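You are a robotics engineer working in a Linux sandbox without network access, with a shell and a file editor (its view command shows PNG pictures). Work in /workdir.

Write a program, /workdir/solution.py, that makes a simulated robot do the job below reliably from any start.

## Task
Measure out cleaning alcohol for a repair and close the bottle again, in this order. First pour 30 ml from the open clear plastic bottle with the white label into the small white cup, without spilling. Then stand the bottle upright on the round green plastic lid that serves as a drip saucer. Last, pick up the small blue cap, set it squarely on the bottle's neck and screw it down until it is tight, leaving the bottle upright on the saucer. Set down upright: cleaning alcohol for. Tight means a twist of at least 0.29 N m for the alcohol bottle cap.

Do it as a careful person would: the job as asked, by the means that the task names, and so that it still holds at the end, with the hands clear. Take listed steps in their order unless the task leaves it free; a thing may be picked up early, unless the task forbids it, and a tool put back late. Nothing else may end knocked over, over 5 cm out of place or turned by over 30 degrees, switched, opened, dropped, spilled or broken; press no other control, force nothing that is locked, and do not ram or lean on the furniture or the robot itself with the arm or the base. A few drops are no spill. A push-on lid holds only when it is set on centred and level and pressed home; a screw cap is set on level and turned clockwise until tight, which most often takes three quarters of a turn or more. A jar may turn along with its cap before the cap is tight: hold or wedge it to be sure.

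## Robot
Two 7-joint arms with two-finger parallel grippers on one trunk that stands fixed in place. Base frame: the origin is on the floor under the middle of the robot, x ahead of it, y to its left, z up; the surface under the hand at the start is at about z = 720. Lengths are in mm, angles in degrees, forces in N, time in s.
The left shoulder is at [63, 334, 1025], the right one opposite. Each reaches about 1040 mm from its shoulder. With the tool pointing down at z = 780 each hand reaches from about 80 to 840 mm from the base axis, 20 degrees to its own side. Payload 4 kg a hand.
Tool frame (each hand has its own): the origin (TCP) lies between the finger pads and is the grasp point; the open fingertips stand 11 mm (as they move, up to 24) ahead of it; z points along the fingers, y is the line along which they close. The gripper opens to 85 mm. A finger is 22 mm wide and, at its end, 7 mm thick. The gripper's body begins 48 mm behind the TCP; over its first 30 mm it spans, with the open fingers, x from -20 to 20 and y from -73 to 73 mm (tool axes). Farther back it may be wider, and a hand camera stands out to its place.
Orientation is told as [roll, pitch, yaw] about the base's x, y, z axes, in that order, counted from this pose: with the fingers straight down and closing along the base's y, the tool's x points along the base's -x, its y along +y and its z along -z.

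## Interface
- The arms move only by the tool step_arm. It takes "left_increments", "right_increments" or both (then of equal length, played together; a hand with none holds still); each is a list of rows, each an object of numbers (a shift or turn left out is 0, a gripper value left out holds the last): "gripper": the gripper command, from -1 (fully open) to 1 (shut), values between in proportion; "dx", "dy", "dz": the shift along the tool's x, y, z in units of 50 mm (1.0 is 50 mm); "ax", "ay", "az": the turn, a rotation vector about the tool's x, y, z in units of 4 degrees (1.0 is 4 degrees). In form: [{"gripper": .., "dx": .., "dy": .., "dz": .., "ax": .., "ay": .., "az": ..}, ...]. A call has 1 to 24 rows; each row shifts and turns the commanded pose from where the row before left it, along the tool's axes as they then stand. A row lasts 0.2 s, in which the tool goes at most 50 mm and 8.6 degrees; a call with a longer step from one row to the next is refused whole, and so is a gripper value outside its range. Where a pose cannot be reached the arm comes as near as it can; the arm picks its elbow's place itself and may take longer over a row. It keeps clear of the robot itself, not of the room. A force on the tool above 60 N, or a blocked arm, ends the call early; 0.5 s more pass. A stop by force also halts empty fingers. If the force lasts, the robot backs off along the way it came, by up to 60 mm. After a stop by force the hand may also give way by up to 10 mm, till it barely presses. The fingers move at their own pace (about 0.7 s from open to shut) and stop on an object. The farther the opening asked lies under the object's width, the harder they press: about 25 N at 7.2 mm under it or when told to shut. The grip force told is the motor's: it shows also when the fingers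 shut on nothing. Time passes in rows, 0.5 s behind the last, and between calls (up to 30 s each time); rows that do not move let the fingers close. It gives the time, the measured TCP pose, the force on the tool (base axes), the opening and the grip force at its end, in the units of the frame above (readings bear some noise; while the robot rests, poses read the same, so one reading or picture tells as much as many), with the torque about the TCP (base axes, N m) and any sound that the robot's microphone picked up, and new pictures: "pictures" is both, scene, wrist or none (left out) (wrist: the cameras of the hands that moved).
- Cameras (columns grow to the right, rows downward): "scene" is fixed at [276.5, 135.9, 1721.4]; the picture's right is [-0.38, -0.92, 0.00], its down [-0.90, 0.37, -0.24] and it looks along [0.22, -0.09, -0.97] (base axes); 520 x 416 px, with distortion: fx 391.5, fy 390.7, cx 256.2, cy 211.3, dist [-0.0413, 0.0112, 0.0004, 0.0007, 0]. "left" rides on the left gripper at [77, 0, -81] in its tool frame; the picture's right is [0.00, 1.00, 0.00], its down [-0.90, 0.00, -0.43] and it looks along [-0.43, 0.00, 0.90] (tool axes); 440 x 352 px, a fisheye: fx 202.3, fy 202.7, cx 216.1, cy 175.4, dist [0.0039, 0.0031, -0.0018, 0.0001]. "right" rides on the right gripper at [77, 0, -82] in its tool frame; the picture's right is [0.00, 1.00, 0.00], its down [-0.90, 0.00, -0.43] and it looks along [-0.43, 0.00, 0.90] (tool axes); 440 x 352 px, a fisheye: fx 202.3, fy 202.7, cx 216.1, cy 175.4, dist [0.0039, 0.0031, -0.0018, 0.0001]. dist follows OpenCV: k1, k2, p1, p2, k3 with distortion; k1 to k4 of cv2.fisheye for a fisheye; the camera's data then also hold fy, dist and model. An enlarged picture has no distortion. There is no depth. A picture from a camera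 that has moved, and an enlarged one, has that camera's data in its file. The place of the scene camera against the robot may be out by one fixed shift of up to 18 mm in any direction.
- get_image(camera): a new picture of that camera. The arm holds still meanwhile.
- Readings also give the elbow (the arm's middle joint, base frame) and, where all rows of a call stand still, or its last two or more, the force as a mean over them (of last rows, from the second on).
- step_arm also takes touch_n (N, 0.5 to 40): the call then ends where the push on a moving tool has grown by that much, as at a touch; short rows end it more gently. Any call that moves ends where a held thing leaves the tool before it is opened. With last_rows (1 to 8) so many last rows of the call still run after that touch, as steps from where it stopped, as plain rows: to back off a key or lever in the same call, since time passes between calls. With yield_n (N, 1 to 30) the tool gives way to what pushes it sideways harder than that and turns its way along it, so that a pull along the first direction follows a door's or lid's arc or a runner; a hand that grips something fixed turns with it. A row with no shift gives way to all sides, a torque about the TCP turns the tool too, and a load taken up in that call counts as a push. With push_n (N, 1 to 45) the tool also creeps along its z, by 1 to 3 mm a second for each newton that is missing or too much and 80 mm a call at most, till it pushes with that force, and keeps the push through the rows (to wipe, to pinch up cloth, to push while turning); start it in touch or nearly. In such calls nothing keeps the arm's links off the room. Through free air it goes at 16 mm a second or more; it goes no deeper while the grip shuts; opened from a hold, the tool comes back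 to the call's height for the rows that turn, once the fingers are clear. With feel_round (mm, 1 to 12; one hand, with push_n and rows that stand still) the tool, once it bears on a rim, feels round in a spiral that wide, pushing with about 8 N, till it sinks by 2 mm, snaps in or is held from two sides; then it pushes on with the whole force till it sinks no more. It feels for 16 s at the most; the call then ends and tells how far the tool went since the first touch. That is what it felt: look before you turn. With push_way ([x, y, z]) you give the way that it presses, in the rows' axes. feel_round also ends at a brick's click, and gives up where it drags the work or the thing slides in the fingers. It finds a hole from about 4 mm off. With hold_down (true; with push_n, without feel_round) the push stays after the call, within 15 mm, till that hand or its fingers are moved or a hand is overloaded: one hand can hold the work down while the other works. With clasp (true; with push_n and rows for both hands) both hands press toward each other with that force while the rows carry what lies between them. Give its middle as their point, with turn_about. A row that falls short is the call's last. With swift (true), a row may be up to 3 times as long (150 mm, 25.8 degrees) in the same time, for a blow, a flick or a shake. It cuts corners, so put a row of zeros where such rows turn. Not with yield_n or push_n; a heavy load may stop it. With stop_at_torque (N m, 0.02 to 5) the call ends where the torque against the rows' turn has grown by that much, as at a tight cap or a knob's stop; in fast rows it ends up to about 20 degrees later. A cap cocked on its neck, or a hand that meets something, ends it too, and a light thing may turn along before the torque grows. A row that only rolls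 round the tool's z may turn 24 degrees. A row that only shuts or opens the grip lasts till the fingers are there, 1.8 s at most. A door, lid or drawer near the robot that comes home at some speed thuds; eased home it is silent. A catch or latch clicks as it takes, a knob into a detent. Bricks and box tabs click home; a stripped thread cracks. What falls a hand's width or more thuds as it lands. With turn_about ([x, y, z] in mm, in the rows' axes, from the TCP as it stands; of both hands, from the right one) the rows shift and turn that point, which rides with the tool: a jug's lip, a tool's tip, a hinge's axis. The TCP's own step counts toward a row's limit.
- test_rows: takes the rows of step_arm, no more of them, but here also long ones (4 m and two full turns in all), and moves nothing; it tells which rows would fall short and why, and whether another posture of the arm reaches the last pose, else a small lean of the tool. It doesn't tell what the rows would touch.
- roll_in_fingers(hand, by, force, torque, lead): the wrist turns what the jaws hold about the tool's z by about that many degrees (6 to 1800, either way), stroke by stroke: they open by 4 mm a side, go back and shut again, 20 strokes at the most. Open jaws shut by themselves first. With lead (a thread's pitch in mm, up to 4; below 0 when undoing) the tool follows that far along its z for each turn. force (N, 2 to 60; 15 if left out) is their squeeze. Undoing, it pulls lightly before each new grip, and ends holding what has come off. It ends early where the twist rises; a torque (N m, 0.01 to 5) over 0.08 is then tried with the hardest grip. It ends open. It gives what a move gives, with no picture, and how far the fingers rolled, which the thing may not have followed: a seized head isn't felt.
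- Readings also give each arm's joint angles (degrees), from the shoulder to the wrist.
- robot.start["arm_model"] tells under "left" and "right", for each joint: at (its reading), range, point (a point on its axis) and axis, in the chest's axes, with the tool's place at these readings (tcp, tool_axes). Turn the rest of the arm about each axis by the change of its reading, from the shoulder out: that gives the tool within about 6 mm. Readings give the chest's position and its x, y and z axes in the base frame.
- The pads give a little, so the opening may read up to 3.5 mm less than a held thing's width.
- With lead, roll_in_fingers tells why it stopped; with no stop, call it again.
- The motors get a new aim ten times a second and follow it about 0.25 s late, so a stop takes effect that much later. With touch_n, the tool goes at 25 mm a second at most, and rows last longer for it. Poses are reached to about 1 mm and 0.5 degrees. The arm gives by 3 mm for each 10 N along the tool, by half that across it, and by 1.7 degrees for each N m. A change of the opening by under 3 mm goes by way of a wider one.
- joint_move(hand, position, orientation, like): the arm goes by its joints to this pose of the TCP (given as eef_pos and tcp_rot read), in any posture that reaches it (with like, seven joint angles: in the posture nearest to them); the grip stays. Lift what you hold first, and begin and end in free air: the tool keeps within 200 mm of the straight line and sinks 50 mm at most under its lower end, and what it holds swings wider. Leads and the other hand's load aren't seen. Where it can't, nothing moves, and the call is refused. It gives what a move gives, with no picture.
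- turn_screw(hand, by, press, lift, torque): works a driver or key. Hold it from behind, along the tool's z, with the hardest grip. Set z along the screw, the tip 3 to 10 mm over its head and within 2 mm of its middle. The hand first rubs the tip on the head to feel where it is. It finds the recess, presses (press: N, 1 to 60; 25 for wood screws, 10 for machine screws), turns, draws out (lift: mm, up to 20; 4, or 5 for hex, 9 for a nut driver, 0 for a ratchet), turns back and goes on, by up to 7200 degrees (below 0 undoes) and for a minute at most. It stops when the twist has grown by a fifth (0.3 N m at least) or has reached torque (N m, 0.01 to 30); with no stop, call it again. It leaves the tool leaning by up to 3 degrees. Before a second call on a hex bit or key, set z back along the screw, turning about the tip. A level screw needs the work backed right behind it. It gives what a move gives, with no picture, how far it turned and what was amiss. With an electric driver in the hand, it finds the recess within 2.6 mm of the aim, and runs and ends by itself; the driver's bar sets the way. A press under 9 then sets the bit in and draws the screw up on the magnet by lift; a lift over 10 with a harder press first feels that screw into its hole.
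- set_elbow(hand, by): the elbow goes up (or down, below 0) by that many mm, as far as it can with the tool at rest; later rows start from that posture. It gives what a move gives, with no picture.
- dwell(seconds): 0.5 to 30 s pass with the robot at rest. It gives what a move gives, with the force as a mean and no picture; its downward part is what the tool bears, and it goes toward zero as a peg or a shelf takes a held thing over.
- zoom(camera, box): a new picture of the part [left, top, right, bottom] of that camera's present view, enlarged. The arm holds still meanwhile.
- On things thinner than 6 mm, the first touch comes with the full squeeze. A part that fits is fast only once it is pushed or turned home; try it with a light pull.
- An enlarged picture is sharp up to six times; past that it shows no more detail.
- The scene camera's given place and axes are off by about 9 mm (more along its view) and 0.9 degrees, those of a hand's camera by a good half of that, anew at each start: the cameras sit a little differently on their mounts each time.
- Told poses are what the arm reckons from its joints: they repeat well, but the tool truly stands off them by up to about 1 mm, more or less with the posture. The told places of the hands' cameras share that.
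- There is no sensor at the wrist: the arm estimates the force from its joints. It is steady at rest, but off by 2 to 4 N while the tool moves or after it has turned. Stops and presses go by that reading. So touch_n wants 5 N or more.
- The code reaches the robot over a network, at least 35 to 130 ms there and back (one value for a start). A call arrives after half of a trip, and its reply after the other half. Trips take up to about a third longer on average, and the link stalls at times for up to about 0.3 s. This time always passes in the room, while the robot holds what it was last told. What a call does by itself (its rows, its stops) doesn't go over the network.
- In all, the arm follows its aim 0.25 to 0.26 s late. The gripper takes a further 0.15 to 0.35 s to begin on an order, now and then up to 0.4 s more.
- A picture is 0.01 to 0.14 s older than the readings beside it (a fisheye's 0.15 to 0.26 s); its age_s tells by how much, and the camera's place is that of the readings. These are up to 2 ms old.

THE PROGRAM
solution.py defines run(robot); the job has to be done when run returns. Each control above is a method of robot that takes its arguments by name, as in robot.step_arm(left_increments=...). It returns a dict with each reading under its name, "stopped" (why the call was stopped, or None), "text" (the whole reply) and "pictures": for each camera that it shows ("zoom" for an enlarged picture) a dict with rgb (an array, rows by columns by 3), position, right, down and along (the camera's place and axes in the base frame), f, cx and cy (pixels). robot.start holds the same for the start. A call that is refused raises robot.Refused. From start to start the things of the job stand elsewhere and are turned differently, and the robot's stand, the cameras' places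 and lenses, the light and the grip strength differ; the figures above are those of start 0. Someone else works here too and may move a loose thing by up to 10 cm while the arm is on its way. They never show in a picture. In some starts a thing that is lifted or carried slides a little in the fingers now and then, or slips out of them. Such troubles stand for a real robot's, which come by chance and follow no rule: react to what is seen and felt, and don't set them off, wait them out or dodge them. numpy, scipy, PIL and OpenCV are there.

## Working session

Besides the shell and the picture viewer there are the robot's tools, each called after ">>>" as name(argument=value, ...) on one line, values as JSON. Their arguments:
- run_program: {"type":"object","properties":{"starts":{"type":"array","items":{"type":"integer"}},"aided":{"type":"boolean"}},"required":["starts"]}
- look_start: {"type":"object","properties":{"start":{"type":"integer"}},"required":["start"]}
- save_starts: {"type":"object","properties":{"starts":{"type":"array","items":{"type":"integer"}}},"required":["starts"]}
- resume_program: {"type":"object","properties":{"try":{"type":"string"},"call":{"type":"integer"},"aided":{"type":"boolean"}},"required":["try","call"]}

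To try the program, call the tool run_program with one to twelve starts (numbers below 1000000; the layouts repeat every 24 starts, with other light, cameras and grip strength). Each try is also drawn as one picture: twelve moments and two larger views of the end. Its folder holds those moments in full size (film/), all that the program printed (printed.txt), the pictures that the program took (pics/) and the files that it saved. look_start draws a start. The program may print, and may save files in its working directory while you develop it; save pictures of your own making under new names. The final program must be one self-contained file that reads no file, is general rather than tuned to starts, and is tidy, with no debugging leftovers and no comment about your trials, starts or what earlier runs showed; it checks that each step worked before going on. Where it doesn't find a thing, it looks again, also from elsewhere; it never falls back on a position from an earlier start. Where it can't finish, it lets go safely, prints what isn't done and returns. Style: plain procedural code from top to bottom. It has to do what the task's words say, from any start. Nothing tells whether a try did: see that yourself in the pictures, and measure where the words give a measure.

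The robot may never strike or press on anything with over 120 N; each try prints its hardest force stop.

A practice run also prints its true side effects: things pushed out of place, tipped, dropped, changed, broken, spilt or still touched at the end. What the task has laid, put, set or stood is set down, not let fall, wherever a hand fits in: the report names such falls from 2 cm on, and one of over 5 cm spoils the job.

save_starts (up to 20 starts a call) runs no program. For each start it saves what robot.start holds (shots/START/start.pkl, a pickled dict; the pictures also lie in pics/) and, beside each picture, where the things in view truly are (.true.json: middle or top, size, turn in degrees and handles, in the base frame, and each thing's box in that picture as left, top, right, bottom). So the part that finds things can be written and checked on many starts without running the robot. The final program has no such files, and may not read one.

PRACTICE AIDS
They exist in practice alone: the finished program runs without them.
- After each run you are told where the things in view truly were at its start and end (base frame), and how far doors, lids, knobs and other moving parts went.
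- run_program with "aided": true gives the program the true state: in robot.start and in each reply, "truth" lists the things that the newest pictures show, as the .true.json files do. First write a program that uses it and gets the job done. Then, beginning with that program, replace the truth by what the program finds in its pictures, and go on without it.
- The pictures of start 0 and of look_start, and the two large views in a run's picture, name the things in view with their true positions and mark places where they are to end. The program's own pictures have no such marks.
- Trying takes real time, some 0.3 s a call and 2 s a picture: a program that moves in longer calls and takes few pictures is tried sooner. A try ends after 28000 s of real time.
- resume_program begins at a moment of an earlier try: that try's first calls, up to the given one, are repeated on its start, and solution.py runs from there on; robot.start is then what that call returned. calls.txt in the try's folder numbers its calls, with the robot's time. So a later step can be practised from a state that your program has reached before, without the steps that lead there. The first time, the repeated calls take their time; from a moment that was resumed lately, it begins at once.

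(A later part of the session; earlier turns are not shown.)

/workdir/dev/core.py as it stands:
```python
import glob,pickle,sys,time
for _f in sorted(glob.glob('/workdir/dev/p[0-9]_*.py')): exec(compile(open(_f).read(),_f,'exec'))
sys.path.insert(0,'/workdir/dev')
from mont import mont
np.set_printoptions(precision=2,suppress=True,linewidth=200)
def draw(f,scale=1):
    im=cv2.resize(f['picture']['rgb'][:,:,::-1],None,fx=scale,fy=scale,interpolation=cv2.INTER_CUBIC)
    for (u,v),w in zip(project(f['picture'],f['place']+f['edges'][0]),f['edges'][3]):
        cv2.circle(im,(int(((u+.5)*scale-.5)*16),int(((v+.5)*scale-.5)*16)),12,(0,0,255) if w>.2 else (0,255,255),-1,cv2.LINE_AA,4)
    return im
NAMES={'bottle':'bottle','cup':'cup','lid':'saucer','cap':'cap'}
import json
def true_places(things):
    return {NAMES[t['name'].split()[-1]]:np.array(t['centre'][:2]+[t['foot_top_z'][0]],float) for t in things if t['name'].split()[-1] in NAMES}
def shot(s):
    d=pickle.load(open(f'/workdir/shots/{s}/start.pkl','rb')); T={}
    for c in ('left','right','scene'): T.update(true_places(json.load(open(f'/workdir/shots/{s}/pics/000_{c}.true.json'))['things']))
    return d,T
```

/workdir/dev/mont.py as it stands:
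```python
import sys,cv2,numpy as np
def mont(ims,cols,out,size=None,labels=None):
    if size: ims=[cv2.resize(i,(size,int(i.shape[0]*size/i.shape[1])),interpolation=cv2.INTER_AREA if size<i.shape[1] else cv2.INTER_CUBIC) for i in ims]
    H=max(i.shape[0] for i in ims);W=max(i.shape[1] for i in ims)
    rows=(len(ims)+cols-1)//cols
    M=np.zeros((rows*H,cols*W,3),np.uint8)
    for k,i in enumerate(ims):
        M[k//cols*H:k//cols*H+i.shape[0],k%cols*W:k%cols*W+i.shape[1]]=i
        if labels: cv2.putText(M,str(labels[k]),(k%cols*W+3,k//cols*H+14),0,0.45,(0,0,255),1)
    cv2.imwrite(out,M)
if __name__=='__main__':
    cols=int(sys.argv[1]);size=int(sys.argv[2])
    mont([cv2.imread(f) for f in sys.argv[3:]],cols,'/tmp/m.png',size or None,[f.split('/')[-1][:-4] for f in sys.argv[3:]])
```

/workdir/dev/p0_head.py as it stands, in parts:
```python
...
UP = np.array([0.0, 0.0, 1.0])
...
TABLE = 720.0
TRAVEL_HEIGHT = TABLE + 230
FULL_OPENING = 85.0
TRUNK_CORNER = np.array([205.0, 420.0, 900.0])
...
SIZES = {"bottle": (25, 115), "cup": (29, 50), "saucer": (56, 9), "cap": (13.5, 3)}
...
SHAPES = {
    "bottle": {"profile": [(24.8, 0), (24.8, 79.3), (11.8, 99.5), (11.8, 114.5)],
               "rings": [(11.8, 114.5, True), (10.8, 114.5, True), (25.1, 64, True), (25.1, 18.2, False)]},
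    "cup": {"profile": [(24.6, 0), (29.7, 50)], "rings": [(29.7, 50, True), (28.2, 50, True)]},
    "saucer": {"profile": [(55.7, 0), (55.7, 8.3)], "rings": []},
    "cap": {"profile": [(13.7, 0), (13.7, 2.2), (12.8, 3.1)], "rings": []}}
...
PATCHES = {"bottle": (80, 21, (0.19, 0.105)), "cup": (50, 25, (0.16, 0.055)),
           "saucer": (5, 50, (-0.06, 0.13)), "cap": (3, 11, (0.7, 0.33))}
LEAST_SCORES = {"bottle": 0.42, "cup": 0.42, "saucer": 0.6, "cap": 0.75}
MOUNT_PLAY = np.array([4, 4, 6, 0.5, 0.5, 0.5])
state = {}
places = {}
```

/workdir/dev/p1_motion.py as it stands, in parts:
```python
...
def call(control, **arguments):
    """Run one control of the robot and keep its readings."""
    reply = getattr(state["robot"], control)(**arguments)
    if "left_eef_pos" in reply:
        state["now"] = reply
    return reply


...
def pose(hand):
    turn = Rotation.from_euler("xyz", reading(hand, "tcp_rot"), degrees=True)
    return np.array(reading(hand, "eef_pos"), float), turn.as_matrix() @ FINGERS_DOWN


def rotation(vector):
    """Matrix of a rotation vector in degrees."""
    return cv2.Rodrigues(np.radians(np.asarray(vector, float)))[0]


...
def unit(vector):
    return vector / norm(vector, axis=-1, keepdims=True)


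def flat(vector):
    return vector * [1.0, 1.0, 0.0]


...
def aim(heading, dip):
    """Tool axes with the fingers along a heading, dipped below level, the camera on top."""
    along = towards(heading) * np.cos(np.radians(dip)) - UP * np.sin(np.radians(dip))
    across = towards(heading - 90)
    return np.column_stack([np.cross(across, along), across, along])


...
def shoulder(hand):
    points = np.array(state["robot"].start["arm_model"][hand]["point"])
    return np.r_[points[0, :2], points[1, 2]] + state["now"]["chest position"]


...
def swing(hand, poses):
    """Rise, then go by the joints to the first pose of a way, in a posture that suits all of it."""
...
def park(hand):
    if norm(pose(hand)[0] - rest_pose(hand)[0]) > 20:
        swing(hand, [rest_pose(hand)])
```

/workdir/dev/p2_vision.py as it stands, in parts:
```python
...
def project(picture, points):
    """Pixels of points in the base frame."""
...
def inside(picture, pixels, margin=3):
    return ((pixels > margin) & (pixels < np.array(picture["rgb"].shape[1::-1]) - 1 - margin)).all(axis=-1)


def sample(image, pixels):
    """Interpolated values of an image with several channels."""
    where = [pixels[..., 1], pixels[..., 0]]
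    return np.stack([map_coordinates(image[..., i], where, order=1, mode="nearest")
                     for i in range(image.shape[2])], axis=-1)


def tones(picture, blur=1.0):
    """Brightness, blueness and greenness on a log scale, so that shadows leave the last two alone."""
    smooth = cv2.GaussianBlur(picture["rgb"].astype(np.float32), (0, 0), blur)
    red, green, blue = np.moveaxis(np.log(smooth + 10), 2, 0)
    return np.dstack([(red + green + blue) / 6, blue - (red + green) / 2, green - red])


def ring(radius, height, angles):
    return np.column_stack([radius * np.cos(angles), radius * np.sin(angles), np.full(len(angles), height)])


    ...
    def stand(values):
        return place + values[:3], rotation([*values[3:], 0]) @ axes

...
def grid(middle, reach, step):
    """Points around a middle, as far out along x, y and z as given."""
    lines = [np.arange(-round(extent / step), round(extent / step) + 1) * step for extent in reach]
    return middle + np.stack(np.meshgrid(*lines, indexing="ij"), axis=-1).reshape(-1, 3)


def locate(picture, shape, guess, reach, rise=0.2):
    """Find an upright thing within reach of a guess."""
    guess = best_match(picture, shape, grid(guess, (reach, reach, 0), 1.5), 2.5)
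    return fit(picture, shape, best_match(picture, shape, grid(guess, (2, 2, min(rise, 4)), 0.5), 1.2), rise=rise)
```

View /tmp/m.png

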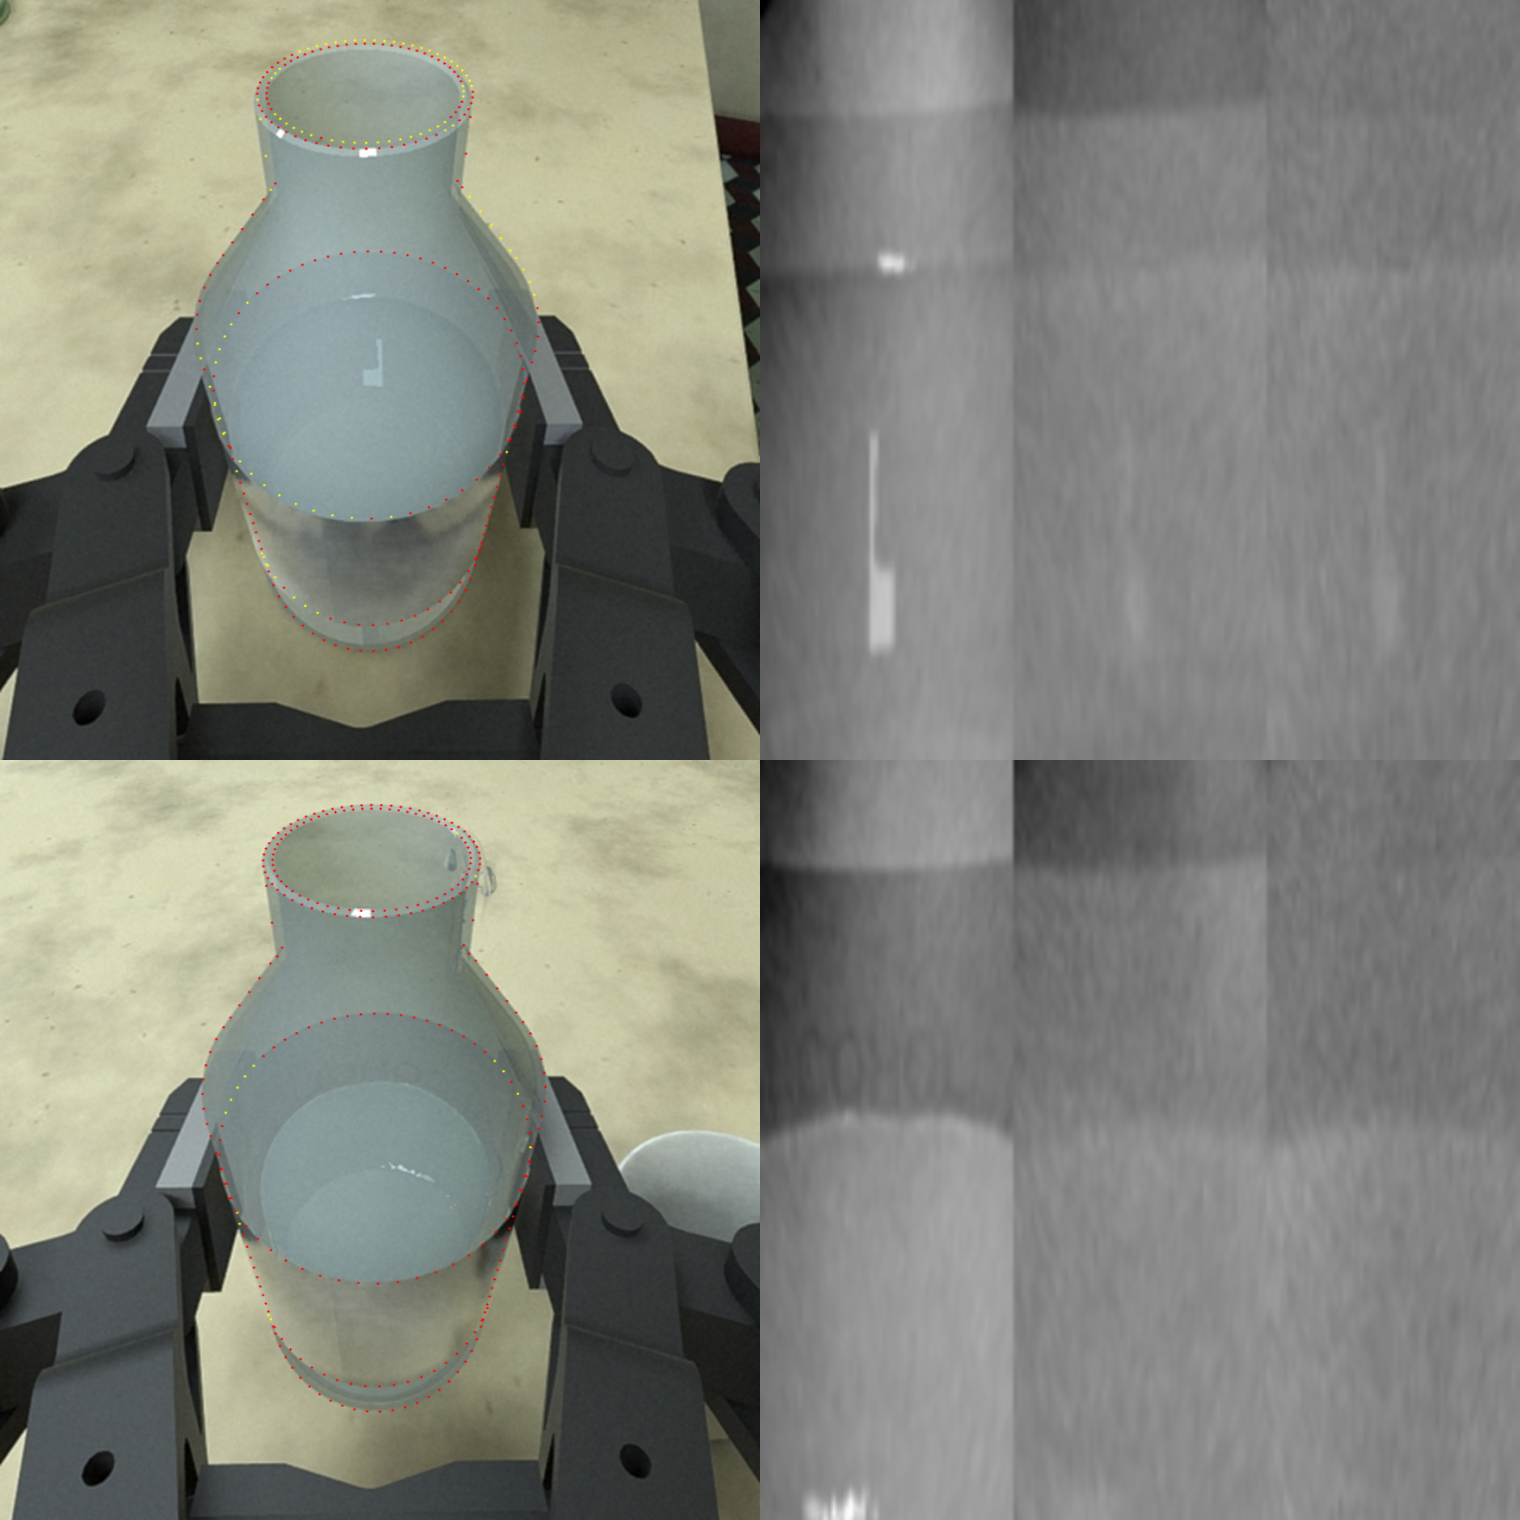

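```bash
cd /workdir; cat > dev/p3_find.py <<'E'
# ---------------------------------------------------------------- finding the things

def camera_axes(picture):
    return np.column_stack([picture[axis] for axis in ("right", "down", "along")])


def posed(picture, position, axes):
    return dict(picture, position=position, right=axes[:, 0], down=axes[:, 1], along=axes[:, 2])


def trued(picture, mount):
    """A picture with its camera's told pose put right by a shift and a turn in the camera's axes."""
    position, axes = picture.setdefault("told", (picture["position"], camera_axes(picture)))
    return posed(picture, position + axes @ mount[:3], axes @ rotation(mount[3:]))


def wide_view(camera):
    picture = trued(call("get_image", camera=camera)["pictures"][camera], state["mounts"][camera])
    state["views"][camera] = picture, None if camera == "scene" else pose(camera)
    return picture


def present_view(camera):
    """The camera as it now stands, without taking a picture."""
    picture, then = state["views"][camera]
    if then is None:
        return picture
    position, axes = pose(camera)
    turn = axes @ then[1].T
    return posed(picture, position + turn @ (picture["position"] - then[0]), turn @ camera_axes(picture))


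def close_up(camera, foot, radius, height):
    """An enlarged picture of an upright cylinder, or None where its middle is out of view."""
    view = present_view(camera)
    if not inside(view, project(view, foot + UP * height / 2), 12):
        return None
    rim = foot + ring(radius + 10, -5, np.linspace(0, 2 * np.pi, 16))
    pixels = project(view, np.vstack([rim, rim + UP * (height + 10)]))
    middle, half = (pixels.max(axis=0) + pixels.min(axis=0)) / 2, max(np.ptp(pixels, axis=0).max() / 2, 36)
    box = np.clip([middle - half, middle + half], 0, view["rgb"].shape[1::-1])
    reply = call("zoom", camera=camera, box=box.round().astype(int).ravel().tolist())
    return trued(reply["pictures"]["zoom"], state["mounts"][camera])


def tint_match(picture, name):
    """For each pixel, how much its tint is that of a thing, from 0 to 1."""
    image = tones(picture)
    pixels = project(picture, grid(TABLE_MIDDLE, (*TABLE_REACH, 0), 10))
    table = sample(image, pixels[inside(picture, pixels)])
    image -= np.median(table[table[:, 0] > np.percentile(table[:, 0], 90) - 0.3], axis=0)
    tint = np.array(PATCHES[name][2])
    gaps = (image[..., 1:] - tint) / (0.4 * np.abs(tint) + [0.04, 0.02])
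    return (np.exp(-(gaps ** 2).sum(axis=2) / 2) * (image[..., 0] > -0.75))[..., None]


def candidates(picture, name, middle, reach):
    """Places around a middle where a patch of a thing's size and tint stands out, the best first."""
    height, radius, _ = PATCHES[name]
    spots = grid(middle, (*(np.array(reach) + 2 * radius), 0), 4)
    pixels = project(picture, spots + UP * height)
    chart = sample(tint_match(picture, name), pixels)[:, 0] * inside(picture, pixels, 0)
    chart = chart.reshape(len(np.unique(spots[:, 0])), -1)
    away = np.hypot(*np.mgrid[-25:26, -25:26]) * 4
    core, around = away < radius, np.abs(away - SIZES[name][0] - 16) < 8
    chart = cv2.filter2D(chart, -1, core / core.sum() - around / around.sum())
    peaks = (chart == cv2.dilate(chart, np.ones((21, 21)))) & (chart > 0.12)
    order = np.argsort(-chart[peaks])
    return [spot for spot in spots[peaks.ravel()][order] if (np.abs(spot - middle)[:2] <= reach).all()]


def examine(camera, name, guess, reach):
    """Enlarge a guessed place; if the thing's outline fits there, note where it stands."""
    picture = close_up(camera, guess, SIZES[name][0] + reach / 2, SIZES[name][1])
    found = picture and locate(picture, SHAPES[name], guess, reach, state["doubts"][camera])
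    if found and found["score"] >= LEAST_SCORES[name]:
        places[name] = flat(found["place"]) + UP * guess[2]
        return found
    return None


def search(camera, name, middle, reach, picture=None):
    """Examine the likeliest places of a thing, other than where another one is known to stand."""
    others = [place for other, place in places.items() if {other, name} == {"bottle", "cup"}]
    spots = [spot for spot in candidates(picture or wide_view(camera), name, middle, reach)
             if all(norm(spot - place) > 40 for place in others)]
    for spot in spots[:3]:
        found = examine(camera, name, spot, 21)
        if found:
            return found
    return None


def sight(camera, name):
    """See a thing where it last stood, or else near by."""
    return (examine(camera, name, places[name], 6 + 2 * state["doubts"][camera])
            or search(camera, name, places[name], (140, 140)))


def true_up(hand):
    """Work out how a hand's camera sits on its mount, so that each series of sightings agrees."""
    series = state["series"][hand]

    def misfit(values):
        gaps = [values[:6] / MOUNT_PLAY]
        for sightings, spot in zip(series, values[6:].reshape(-1, 2)):
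            for found, height in sightings:
                middle, seen_by = found["edges"][0].mean(axis=0), found["picture"]
                camera = trued(seen_by, values[:6])
                ray = camera_axes(camera) @ ((found["place"] + middle - seen_by["position"]) @ camera_axes(seen_by))
                gap = camera["position"] + ray - middle - [*spot, height]
                gaps.append((gap - 0.75 * unit(ray) * (gap @ unit(ray))) / (0.5 + norm(ray) / 1000))
        return np.concatenate(gaps)

    values = np.concatenate([state["mounts"][hand], *(sightings[-1][0]["place"][:2] for sightings in series)])
    for loss in ("soft_l1", "cauchy"):
        values = least_squares(misfit, values, loss=loss, f_scale=2.5).x
    state["mounts"][hand], state["doubts"][hand] = values[:6], 1.0
    return values[-2:]


def survey(hand):
    """Look over the table from several sides, find the things and true up the camera on them."""
    sightings = {name: [] for name in SHAPES}
    side = np.sign(shoulder(hand)[1])
    for x, y, z, heading, dip in LOOKOUTS:
        swing(hand, [(np.array([x, y * side, z]), aim(heading * side, dip))])
        picture = wide_view(hand)
        for name in SHAPES:
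            if name in places:
                found = examine(hand, name, places[name], 36)
            else:
                found = search(hand, name, TABLE_MIDDLE, TABLE_REACH, picture)
            if found:
                sightings[name].append((found, TABLE))
    state["series"][hand] = [series for series in sightings.values() if len(series) > 1]
    if not state["series"][hand]:
        raise RuntimeError(f"the {hand} camera shows none of the things")
    true_up(hand)
    park(hand)


E
python3 - <<'E'
s=open('/workdir/dev/p0_head.py').read()
s=s.replace('''TRAVEL_HEIGHT = TABLE + 230
''','''TABLE_MIDDLE = np.array([680.0, 60.0, TABLE])
TABLE_REACH = (440, 440)
TRAVEL_HEIGHT = TABLE + 230
''')
s=s.replace('''MOUNT_PLAY =''','''# Poses from which the left hand looks over the table (x, y, z, heading, dip); mirrored for the right.
LOOKOUTS = [(420, 150, 1020, 0, 70), (520, 230, 950, -75, 50), (700, 120, 950, -10, 55), (520, 60, 950, 55, 70)]
MOUNT_PLAY =''')
open('/workdir/dev/p0_head.py','w').write(s)
E
cat > /tmp/a.py <<'E'
exec(open('/workdir/dev/core.py').read())
t0=time.time()
for s in range(40):
    d,T=shot(s); out=[]
    for c in ('scene','left','right'):
        p=d['pictures'][c]; o=c[0]+':'
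        vis=true_places(json.load(open(f'shots/{s}/pics/000_{c}.true.json'))['things'])
        for n in SHAPES:
            cs=candidates(p,n,TABLE_MIDDLE,TABLE_REACH)
            if n not in T: o+=' %s ?/%d   '%(n[:3],len(cs)); continue
            e=[norm(q-T[n]) for q in cs]; k=[i for i,x in enumerate(e) if x<45]
            o+=' %s %s/%d(%2s)'%(n[:3],k[0] if k else ('X' if n in vis else '-'),len(cs),'%d'%e[k[0]] if k else '')
        out.append(o)
    print(s,' | '.join(out))
print(time.time()-t0)
E
python3 /tmp/a.py
```

```text
0 s: bot 0/30(18) cup 0/23(21) sau 0/1(18) cap 0/8(15) | l: bot 0/19( 9) cup 0/16( 9) sau 0/1(18) cap 0/1(19) | r: bot 0/28(13) cup 0/31(14) sau 0/1(20) cap 0/1( 3)
1 s: bot 0/22(16) cup 0/8(11) sau 0/1(12) cap 0/2(14) | l: bot 0/26(15) cup 0/19( 5) sau 0/1( 5) cap 0/2(12) | r: bot 0/22( 9) cup 0/26( 3) sau 0/1(28) cap 0/1( 3)
2 s: bot 0/23( 7) cup 0/16( 7) sau 0/1(10) cap 0/13(13) | l: bot 0/21(17) cup 0/20(11) sau 0/1(38) cap 0/1(17) | r: bot 0/36(13) cup 0/22(10) sau 0/1(22) cap 0/1( 8)
3 s: bot 0/12(21) cup 0/11(20) sau 0/1(22) cap 0/1(23) | l: bot 0/29( 9) cup 0/25( 8) sau 0/1(10) cap 0/3(11) | r: bot 0/17(16) cup 0/16(32) sau 0/1(24) cap 1/3(12)
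4 s: bot 0/17(29) cup 0/16(30) sau 0/1(32) cap 0/3(33) | l: bot 1/29( 5) cup 0/24( 3) sau 0/1(16) cap 0/1( 6) | r: bot 0/32( 6) cup 0/31( 3) sau 0/3( 8) cap 0/1( 2)
5 s: bot 0/16(19) cup 0/16(20) sau 0/1(19) cap 0/1(20) | l: bot 2/18( 7) cup 0/19( 5) sau 0/1( 3) cap 0/4(10) | r: bot 0/27(15) cup 0/23(15) sau 0/3(19) cap 0/1(10)
6 s: bot 0/25(11) cup 0/17(11) sau 0/1(16) cap ?/5    | l: bot 14/20(22) cup X/19(  ) sau 0/1( 9) cap ?/1    | r: bot 5/26(31) cup 0/24(23) sau X/1(  ) cap ?/1   
7 s: bot 0/19(24) cup 0/17(18) sau 0/1(18) cap 0/7(24) | l: bot 0/27( 8) cup 0/16( 3) sau 0/1(12) cap 0/2( 6) | r: bot 0/19(16) cup 0/21(13) sau 0/1(11) cap 1/5( 6)
8 s: bot 0/29(26) cup 0/26(24) sau 0/1(29) cap 0/3(29) | l: bot 0/23(11) cup 0/23( 4) sau 0/1(29) cap 0/1( 8) | r: bot 0/26(14) cup 0/18(19) sau 0/1(15) cap 0/2( 8)
9 s: bot 0/23(26) cup 0/18(23) sau 0/1(32) cap 0/3(28) | l: bot 0/27( 7) cup 0/19( 5) sau 0/1(18) cap 0/1( 8) | r: bot 0/25(10) cup 4/23(24) sau 0/1( 1) cap 0/1( 0)
10 s: bot 0/29(20) cup 0/15(15) sau 0/1(16) cap 0/4(20) | l: bot 0/20( 4) cup 0/18( 5) sau 0/1(39) cap 0/2( 4) | r: bot 0/27( 8) cup 0/23(13) sau X/2(  ) cap 0/3( 7)
11 s: bot 1/17(21) cup 0/16(15) sau 0/1(14) cap 0/8(14) | l: bot 0/24( 8) cup 0/17(11) sau 0/1( 7) cap 0/1( 8) | r: bot 0/37( 8) cup 0/21(17) sau X/0(  ) cap 0/1( 2)
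12 s: bot 0/20(24) cup 0/18(22) sau 0/1(25) cap 0/3(26) | l: bot 0/22(10) cup 0/16( 2) sau 0/1( 5) cap 0/1( 0) | r: bot 0/15(11) cup 0/19( 6) sau 0/2(17) cap 0/2( 0)
13 s: bot 0/11(22) cup 0/10(19) sau 0/1(27) cap 0/1(26) | l: bot 0/25(16) cup 0/17(13) sau 0/1(11) cap 0/3(11) | r: bot 0/23( 8) cup 0/17( 5) sau 0/1( 4) cap 0/1( 2)
14 s: bot 0/26(26) cup 0/19(27) sau 0/1(24) cap 0/5(23) | l: bot 0/25( 5) cup 0/20( 9) sau 0/1( 7) cap 0/3( 2) | r: bot 0/25( 6) cup 0/24( 5) sau 0/1( 4) cap 0/1( 2)
15 s: bot 0/23(31) cup 5/23(41) sau 0/1(27) cap 0/2(29) | l: bot 0/25( 1) cup 0/23( 5) sau 0/1( 5) cap 0/1( 4) | r: bot 0/24(11) cup 2/19(19) sau 0/1( 2) cap 0/2( 4)
16 s: bot 0/26(17) cup 1/20(17) sau 0/1(13) cap 0/2(15) | l: bot 0/31( 3) cup 0/22( 5) sau 0/1(38) cap 0/1( 2) | r: bot 0/27(13) cup 0/27(12) sau 0/1( 3) cap 0/1( 8)
17 s: bot 0/24(14) cup 0/18(13) sau 0/1(16) cap 0/5(17) | l: bot 0/25( 7) cup 0/20( 9) sau 0/1( 7) cap 0/1( 5) | r: bot 1/16(14) cup 0/19(27) sau 0/1(16) cap 0/1(16)
18 s: bot 0/19(34) cup 0/16(34) sau 0/1(31) cap 0/5(34) | l: bot X/25(  ) cup 0/20( 2) sau 0/1( 7) cap 0/2( 2) | r: bot X/22(  ) cup 0/22(26) sau X/0(  ) cap 0/1(11)
19 s: bot 0/19(10) cup 5/17(15) sau 0/1(19) cap 0/3(14) | l: bot 0/22(10) cup 0/20( 5) sau 0/1( 5) cap 0/2( 3) | r: bot 0/30(18) cup 0/31( 8) sau 0/1(12) cap 0/1( 9)
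20 s: bot 0/29(10) cup 0/21( 8) sau 0/1( 8) cap 0/2( 8) | l: bot 6/19(29) cup 2/21( 5) sau X/0(  ) cap X/0(  ) | r: bot 0/27(14) cup 0/29( 3) sau 0/2(38) cap 0/1( 4)
21 s: bot 0/17(35) cup 0/14(38) sau 0/1(41) cap 0/5(35) | l: bot 1/19( 9) cup 0/14(10) sau 0/1( 7) cap 0/1(11) | r: bot 0/30( 5) cup 0/25( 6) sau 0/1( 8) cap 0/3( 6)
22 s: bot 0/20(32) cup 0/14(33) sau 0/1(38) cap 0/4(33) | l: bot 0/20( 4) cup 0/22( 6) sau 0/1( 5) cap 0/1( 8) | r: bot 0/28(30) cup 0/29(28) sau X/1(  ) cap 0/1(15)
23 s: bot 0/14(20) cup 0/11(30) sau 0/1(28) cap 0/3(22) | l: bot 0/22( 4) cup 0/18( 2) sau 0/1(32) cap 0/1( 3) | r: bot 0/32(12) cup 0/26( 3) sau 0/1(10) cap 0/1( 4)
24 s: bot 0/19(21) cup 0/17(17) sau 0/1(21) cap 0/2(23) | l: bot 0/25( 1) cup 0/16( 8) sau 0/1(43) cap 0/1( 6) | r: bot 0/35( 9) cup 0/28( 7) sau 0/1(12) cap 0/1( 7)
25 s: bot 0/23( 8) cup 0/19(17) sau 0/1(12) cap 0/2( 9) | l: bot 0/27( 5) cup 0/19(13) sau 0/1(12) cap 0/2( 9) | r: bot 0/27( 5) cup 0/26( 5) sau 0/1(25) cap 0/1( 2)
26 s: bot 0/18(23) cup 0/16(28) sau 0/1(27) cap 0/7(30) | l: bot 0/26( 9) cup 0/21( 7) sau 0/1(17) cap 0/1( 5) | r: bot 0/30( 9) cup 21/26(26) sau 0/1(11) cap 0/1( 8)
27 s: bot 0/18(20) cup 0/14(16) sau 0/1(18) cap 0/2(20) | l: bot 0/26( 9) cup 0/22(11) sau 0/1(12) cap 0/3( 8) | r: bot 0/26( 1) cup 0/26( 4) sau 0/1( 4) cap 0/3( 5)
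28 s: bot 0/33(15) cup 0/19( 8) sau 0/1(13) cap 0/7(14) | l: bot 0/26(13) cup 0/19( 1) sau 0/1(12) cap 0/2(10) | r: bot 0/25(12) cup 0/18(15) sau X/0(  ) cap 0/1(10)
29 s: bot 0/27(15) cup 2/21(30) sau 0/1(23) cap 0/3(22) | l: bot X/14(  ) cup 1/12( 9) sau 0/1(14) cap 0/2(19) | r: bot 0/31(19) cup 0/29(18) sau 0/3(23) cap 0/1( 7)
30 s: bot 0/20(11) cup 0/15(14) sau 0/1(11) cap ?/4    | l: bot 0/28(17) cup 0/20(29) sau 0/1(25) cap ?/1    | r: bot X/28(  ) cup 0/27(33) sau X/1(  ) cap ?/1   
31 s: bot 0/19(20) cup 0/16(25) sau 0/1(23) cap 0/4(22) | l: bot 0/31( 6) cup 0/19( 5) sau 0/1( 5) cap 0/1(11) | r: bot 0/19( 8) cup 0/19( 5) sau 0/1( 4) cap 0/1( 2)
32 s: bot 0/19(42) cup 0/16(36) sau X/1(  ) cap X/2(  ) | l: bot 0/25( 2) cup 0/20(13) sau X/0(  ) cap 0/1(12) | r: bot 0/16(22) cup 0/16(24) sau 0/1(15) cap 0/2(10)
33 s: bot 0/34( 6) cup 0/24( 3) sau 0/1( 9) cap 0/3( 5) | l: bot 0/30( 7) cup 0/27( 5) sau X/1(  ) cap 0/1( 4) | r: bot 0/28(22) cup 1/27(15) sau 0/1(15) cap 0/1(14)
34 s: bot 0/22(32) cup 0/17(28) sau 0/1(33) cap 0/3(34) | l: bot 0/29( 8) cup 0/23( 5) sau 0/1(20) cap 0/2(13) | r: bot 0/31( 4) cup 0/26(15) sau 0/1(24) cap 0/2( 4)
35 s: bot 0/19(12) cup 0/15( 5) sau 0/1(15) cap ?/6    | l: bot 0/19( 6) cup 0/17( 5) sau 0/1(14) cap ?/1    | r: bot 0/29(11) cup 0/24( 1) sau X/1(  ) cap ?/1   
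36 s: bot 0/33( 6) cup 0/33( 2) sau 0/1( 4) cap 0/2( 8) | l: bot 0/28(10) cup 0/18(10) sau 0/1(11) cap 0/1( 8) | r: bot 0/24( 6) cup 0/25( 7) sau 0/2(41) cap 0/1( 4)
37 s: bot 0/18(24) cup 0/13(25) sau 0/1(26) cap 0/1(28) | l: bot 1/29( 3) cup 0/27( 5) sau 0/1( 9) cap 0/2( 6) | r: bot 0/27( 5) cup 0/27( 5) sau 0/1( 7) cap 0/3( 2)
38 s: bot 0/18(12) cup 0/11( 4) sau 0/1( 5) cap 0/1( 4) | l: bot 0/27( 9) cup 0/20( 6) sau 0/1( 1) cap 0/3( 6) | r: bot 0/30(23) cup 0/27(16) sau 0/1( 8) cap 0/5( 6)
39 s: bot 0/30(20) cup 0/28(21) sau 0/1(11) cap 0/5(20) | l: bot 0/23( 9) cup 0/22( 5) sau 0/1( 6) cap 0/1( 5) | r: bot 0/28( 8) cup 0/23(15) sau 0/1(14) cap 0/1( 8)
11.109643697738647
```

```bash
cd /workdir; python3 dev/mont.py 4 440 shots/0/pics/000_left.png shots/2/pics/000_left.png shots/10/pics/000_left.png shots/10/pics/000_right.png shots/11/pics/000_right.png shots/18/pics/000_right.png shots/18/pics/000_left.png shots/20/pics/000_left.png shots/28/pics/000_right.png shots/29/pics/000_left.png shots/33/pics/000_left.png shots/36/pics/000_right.png
```

```text
(no output)
```

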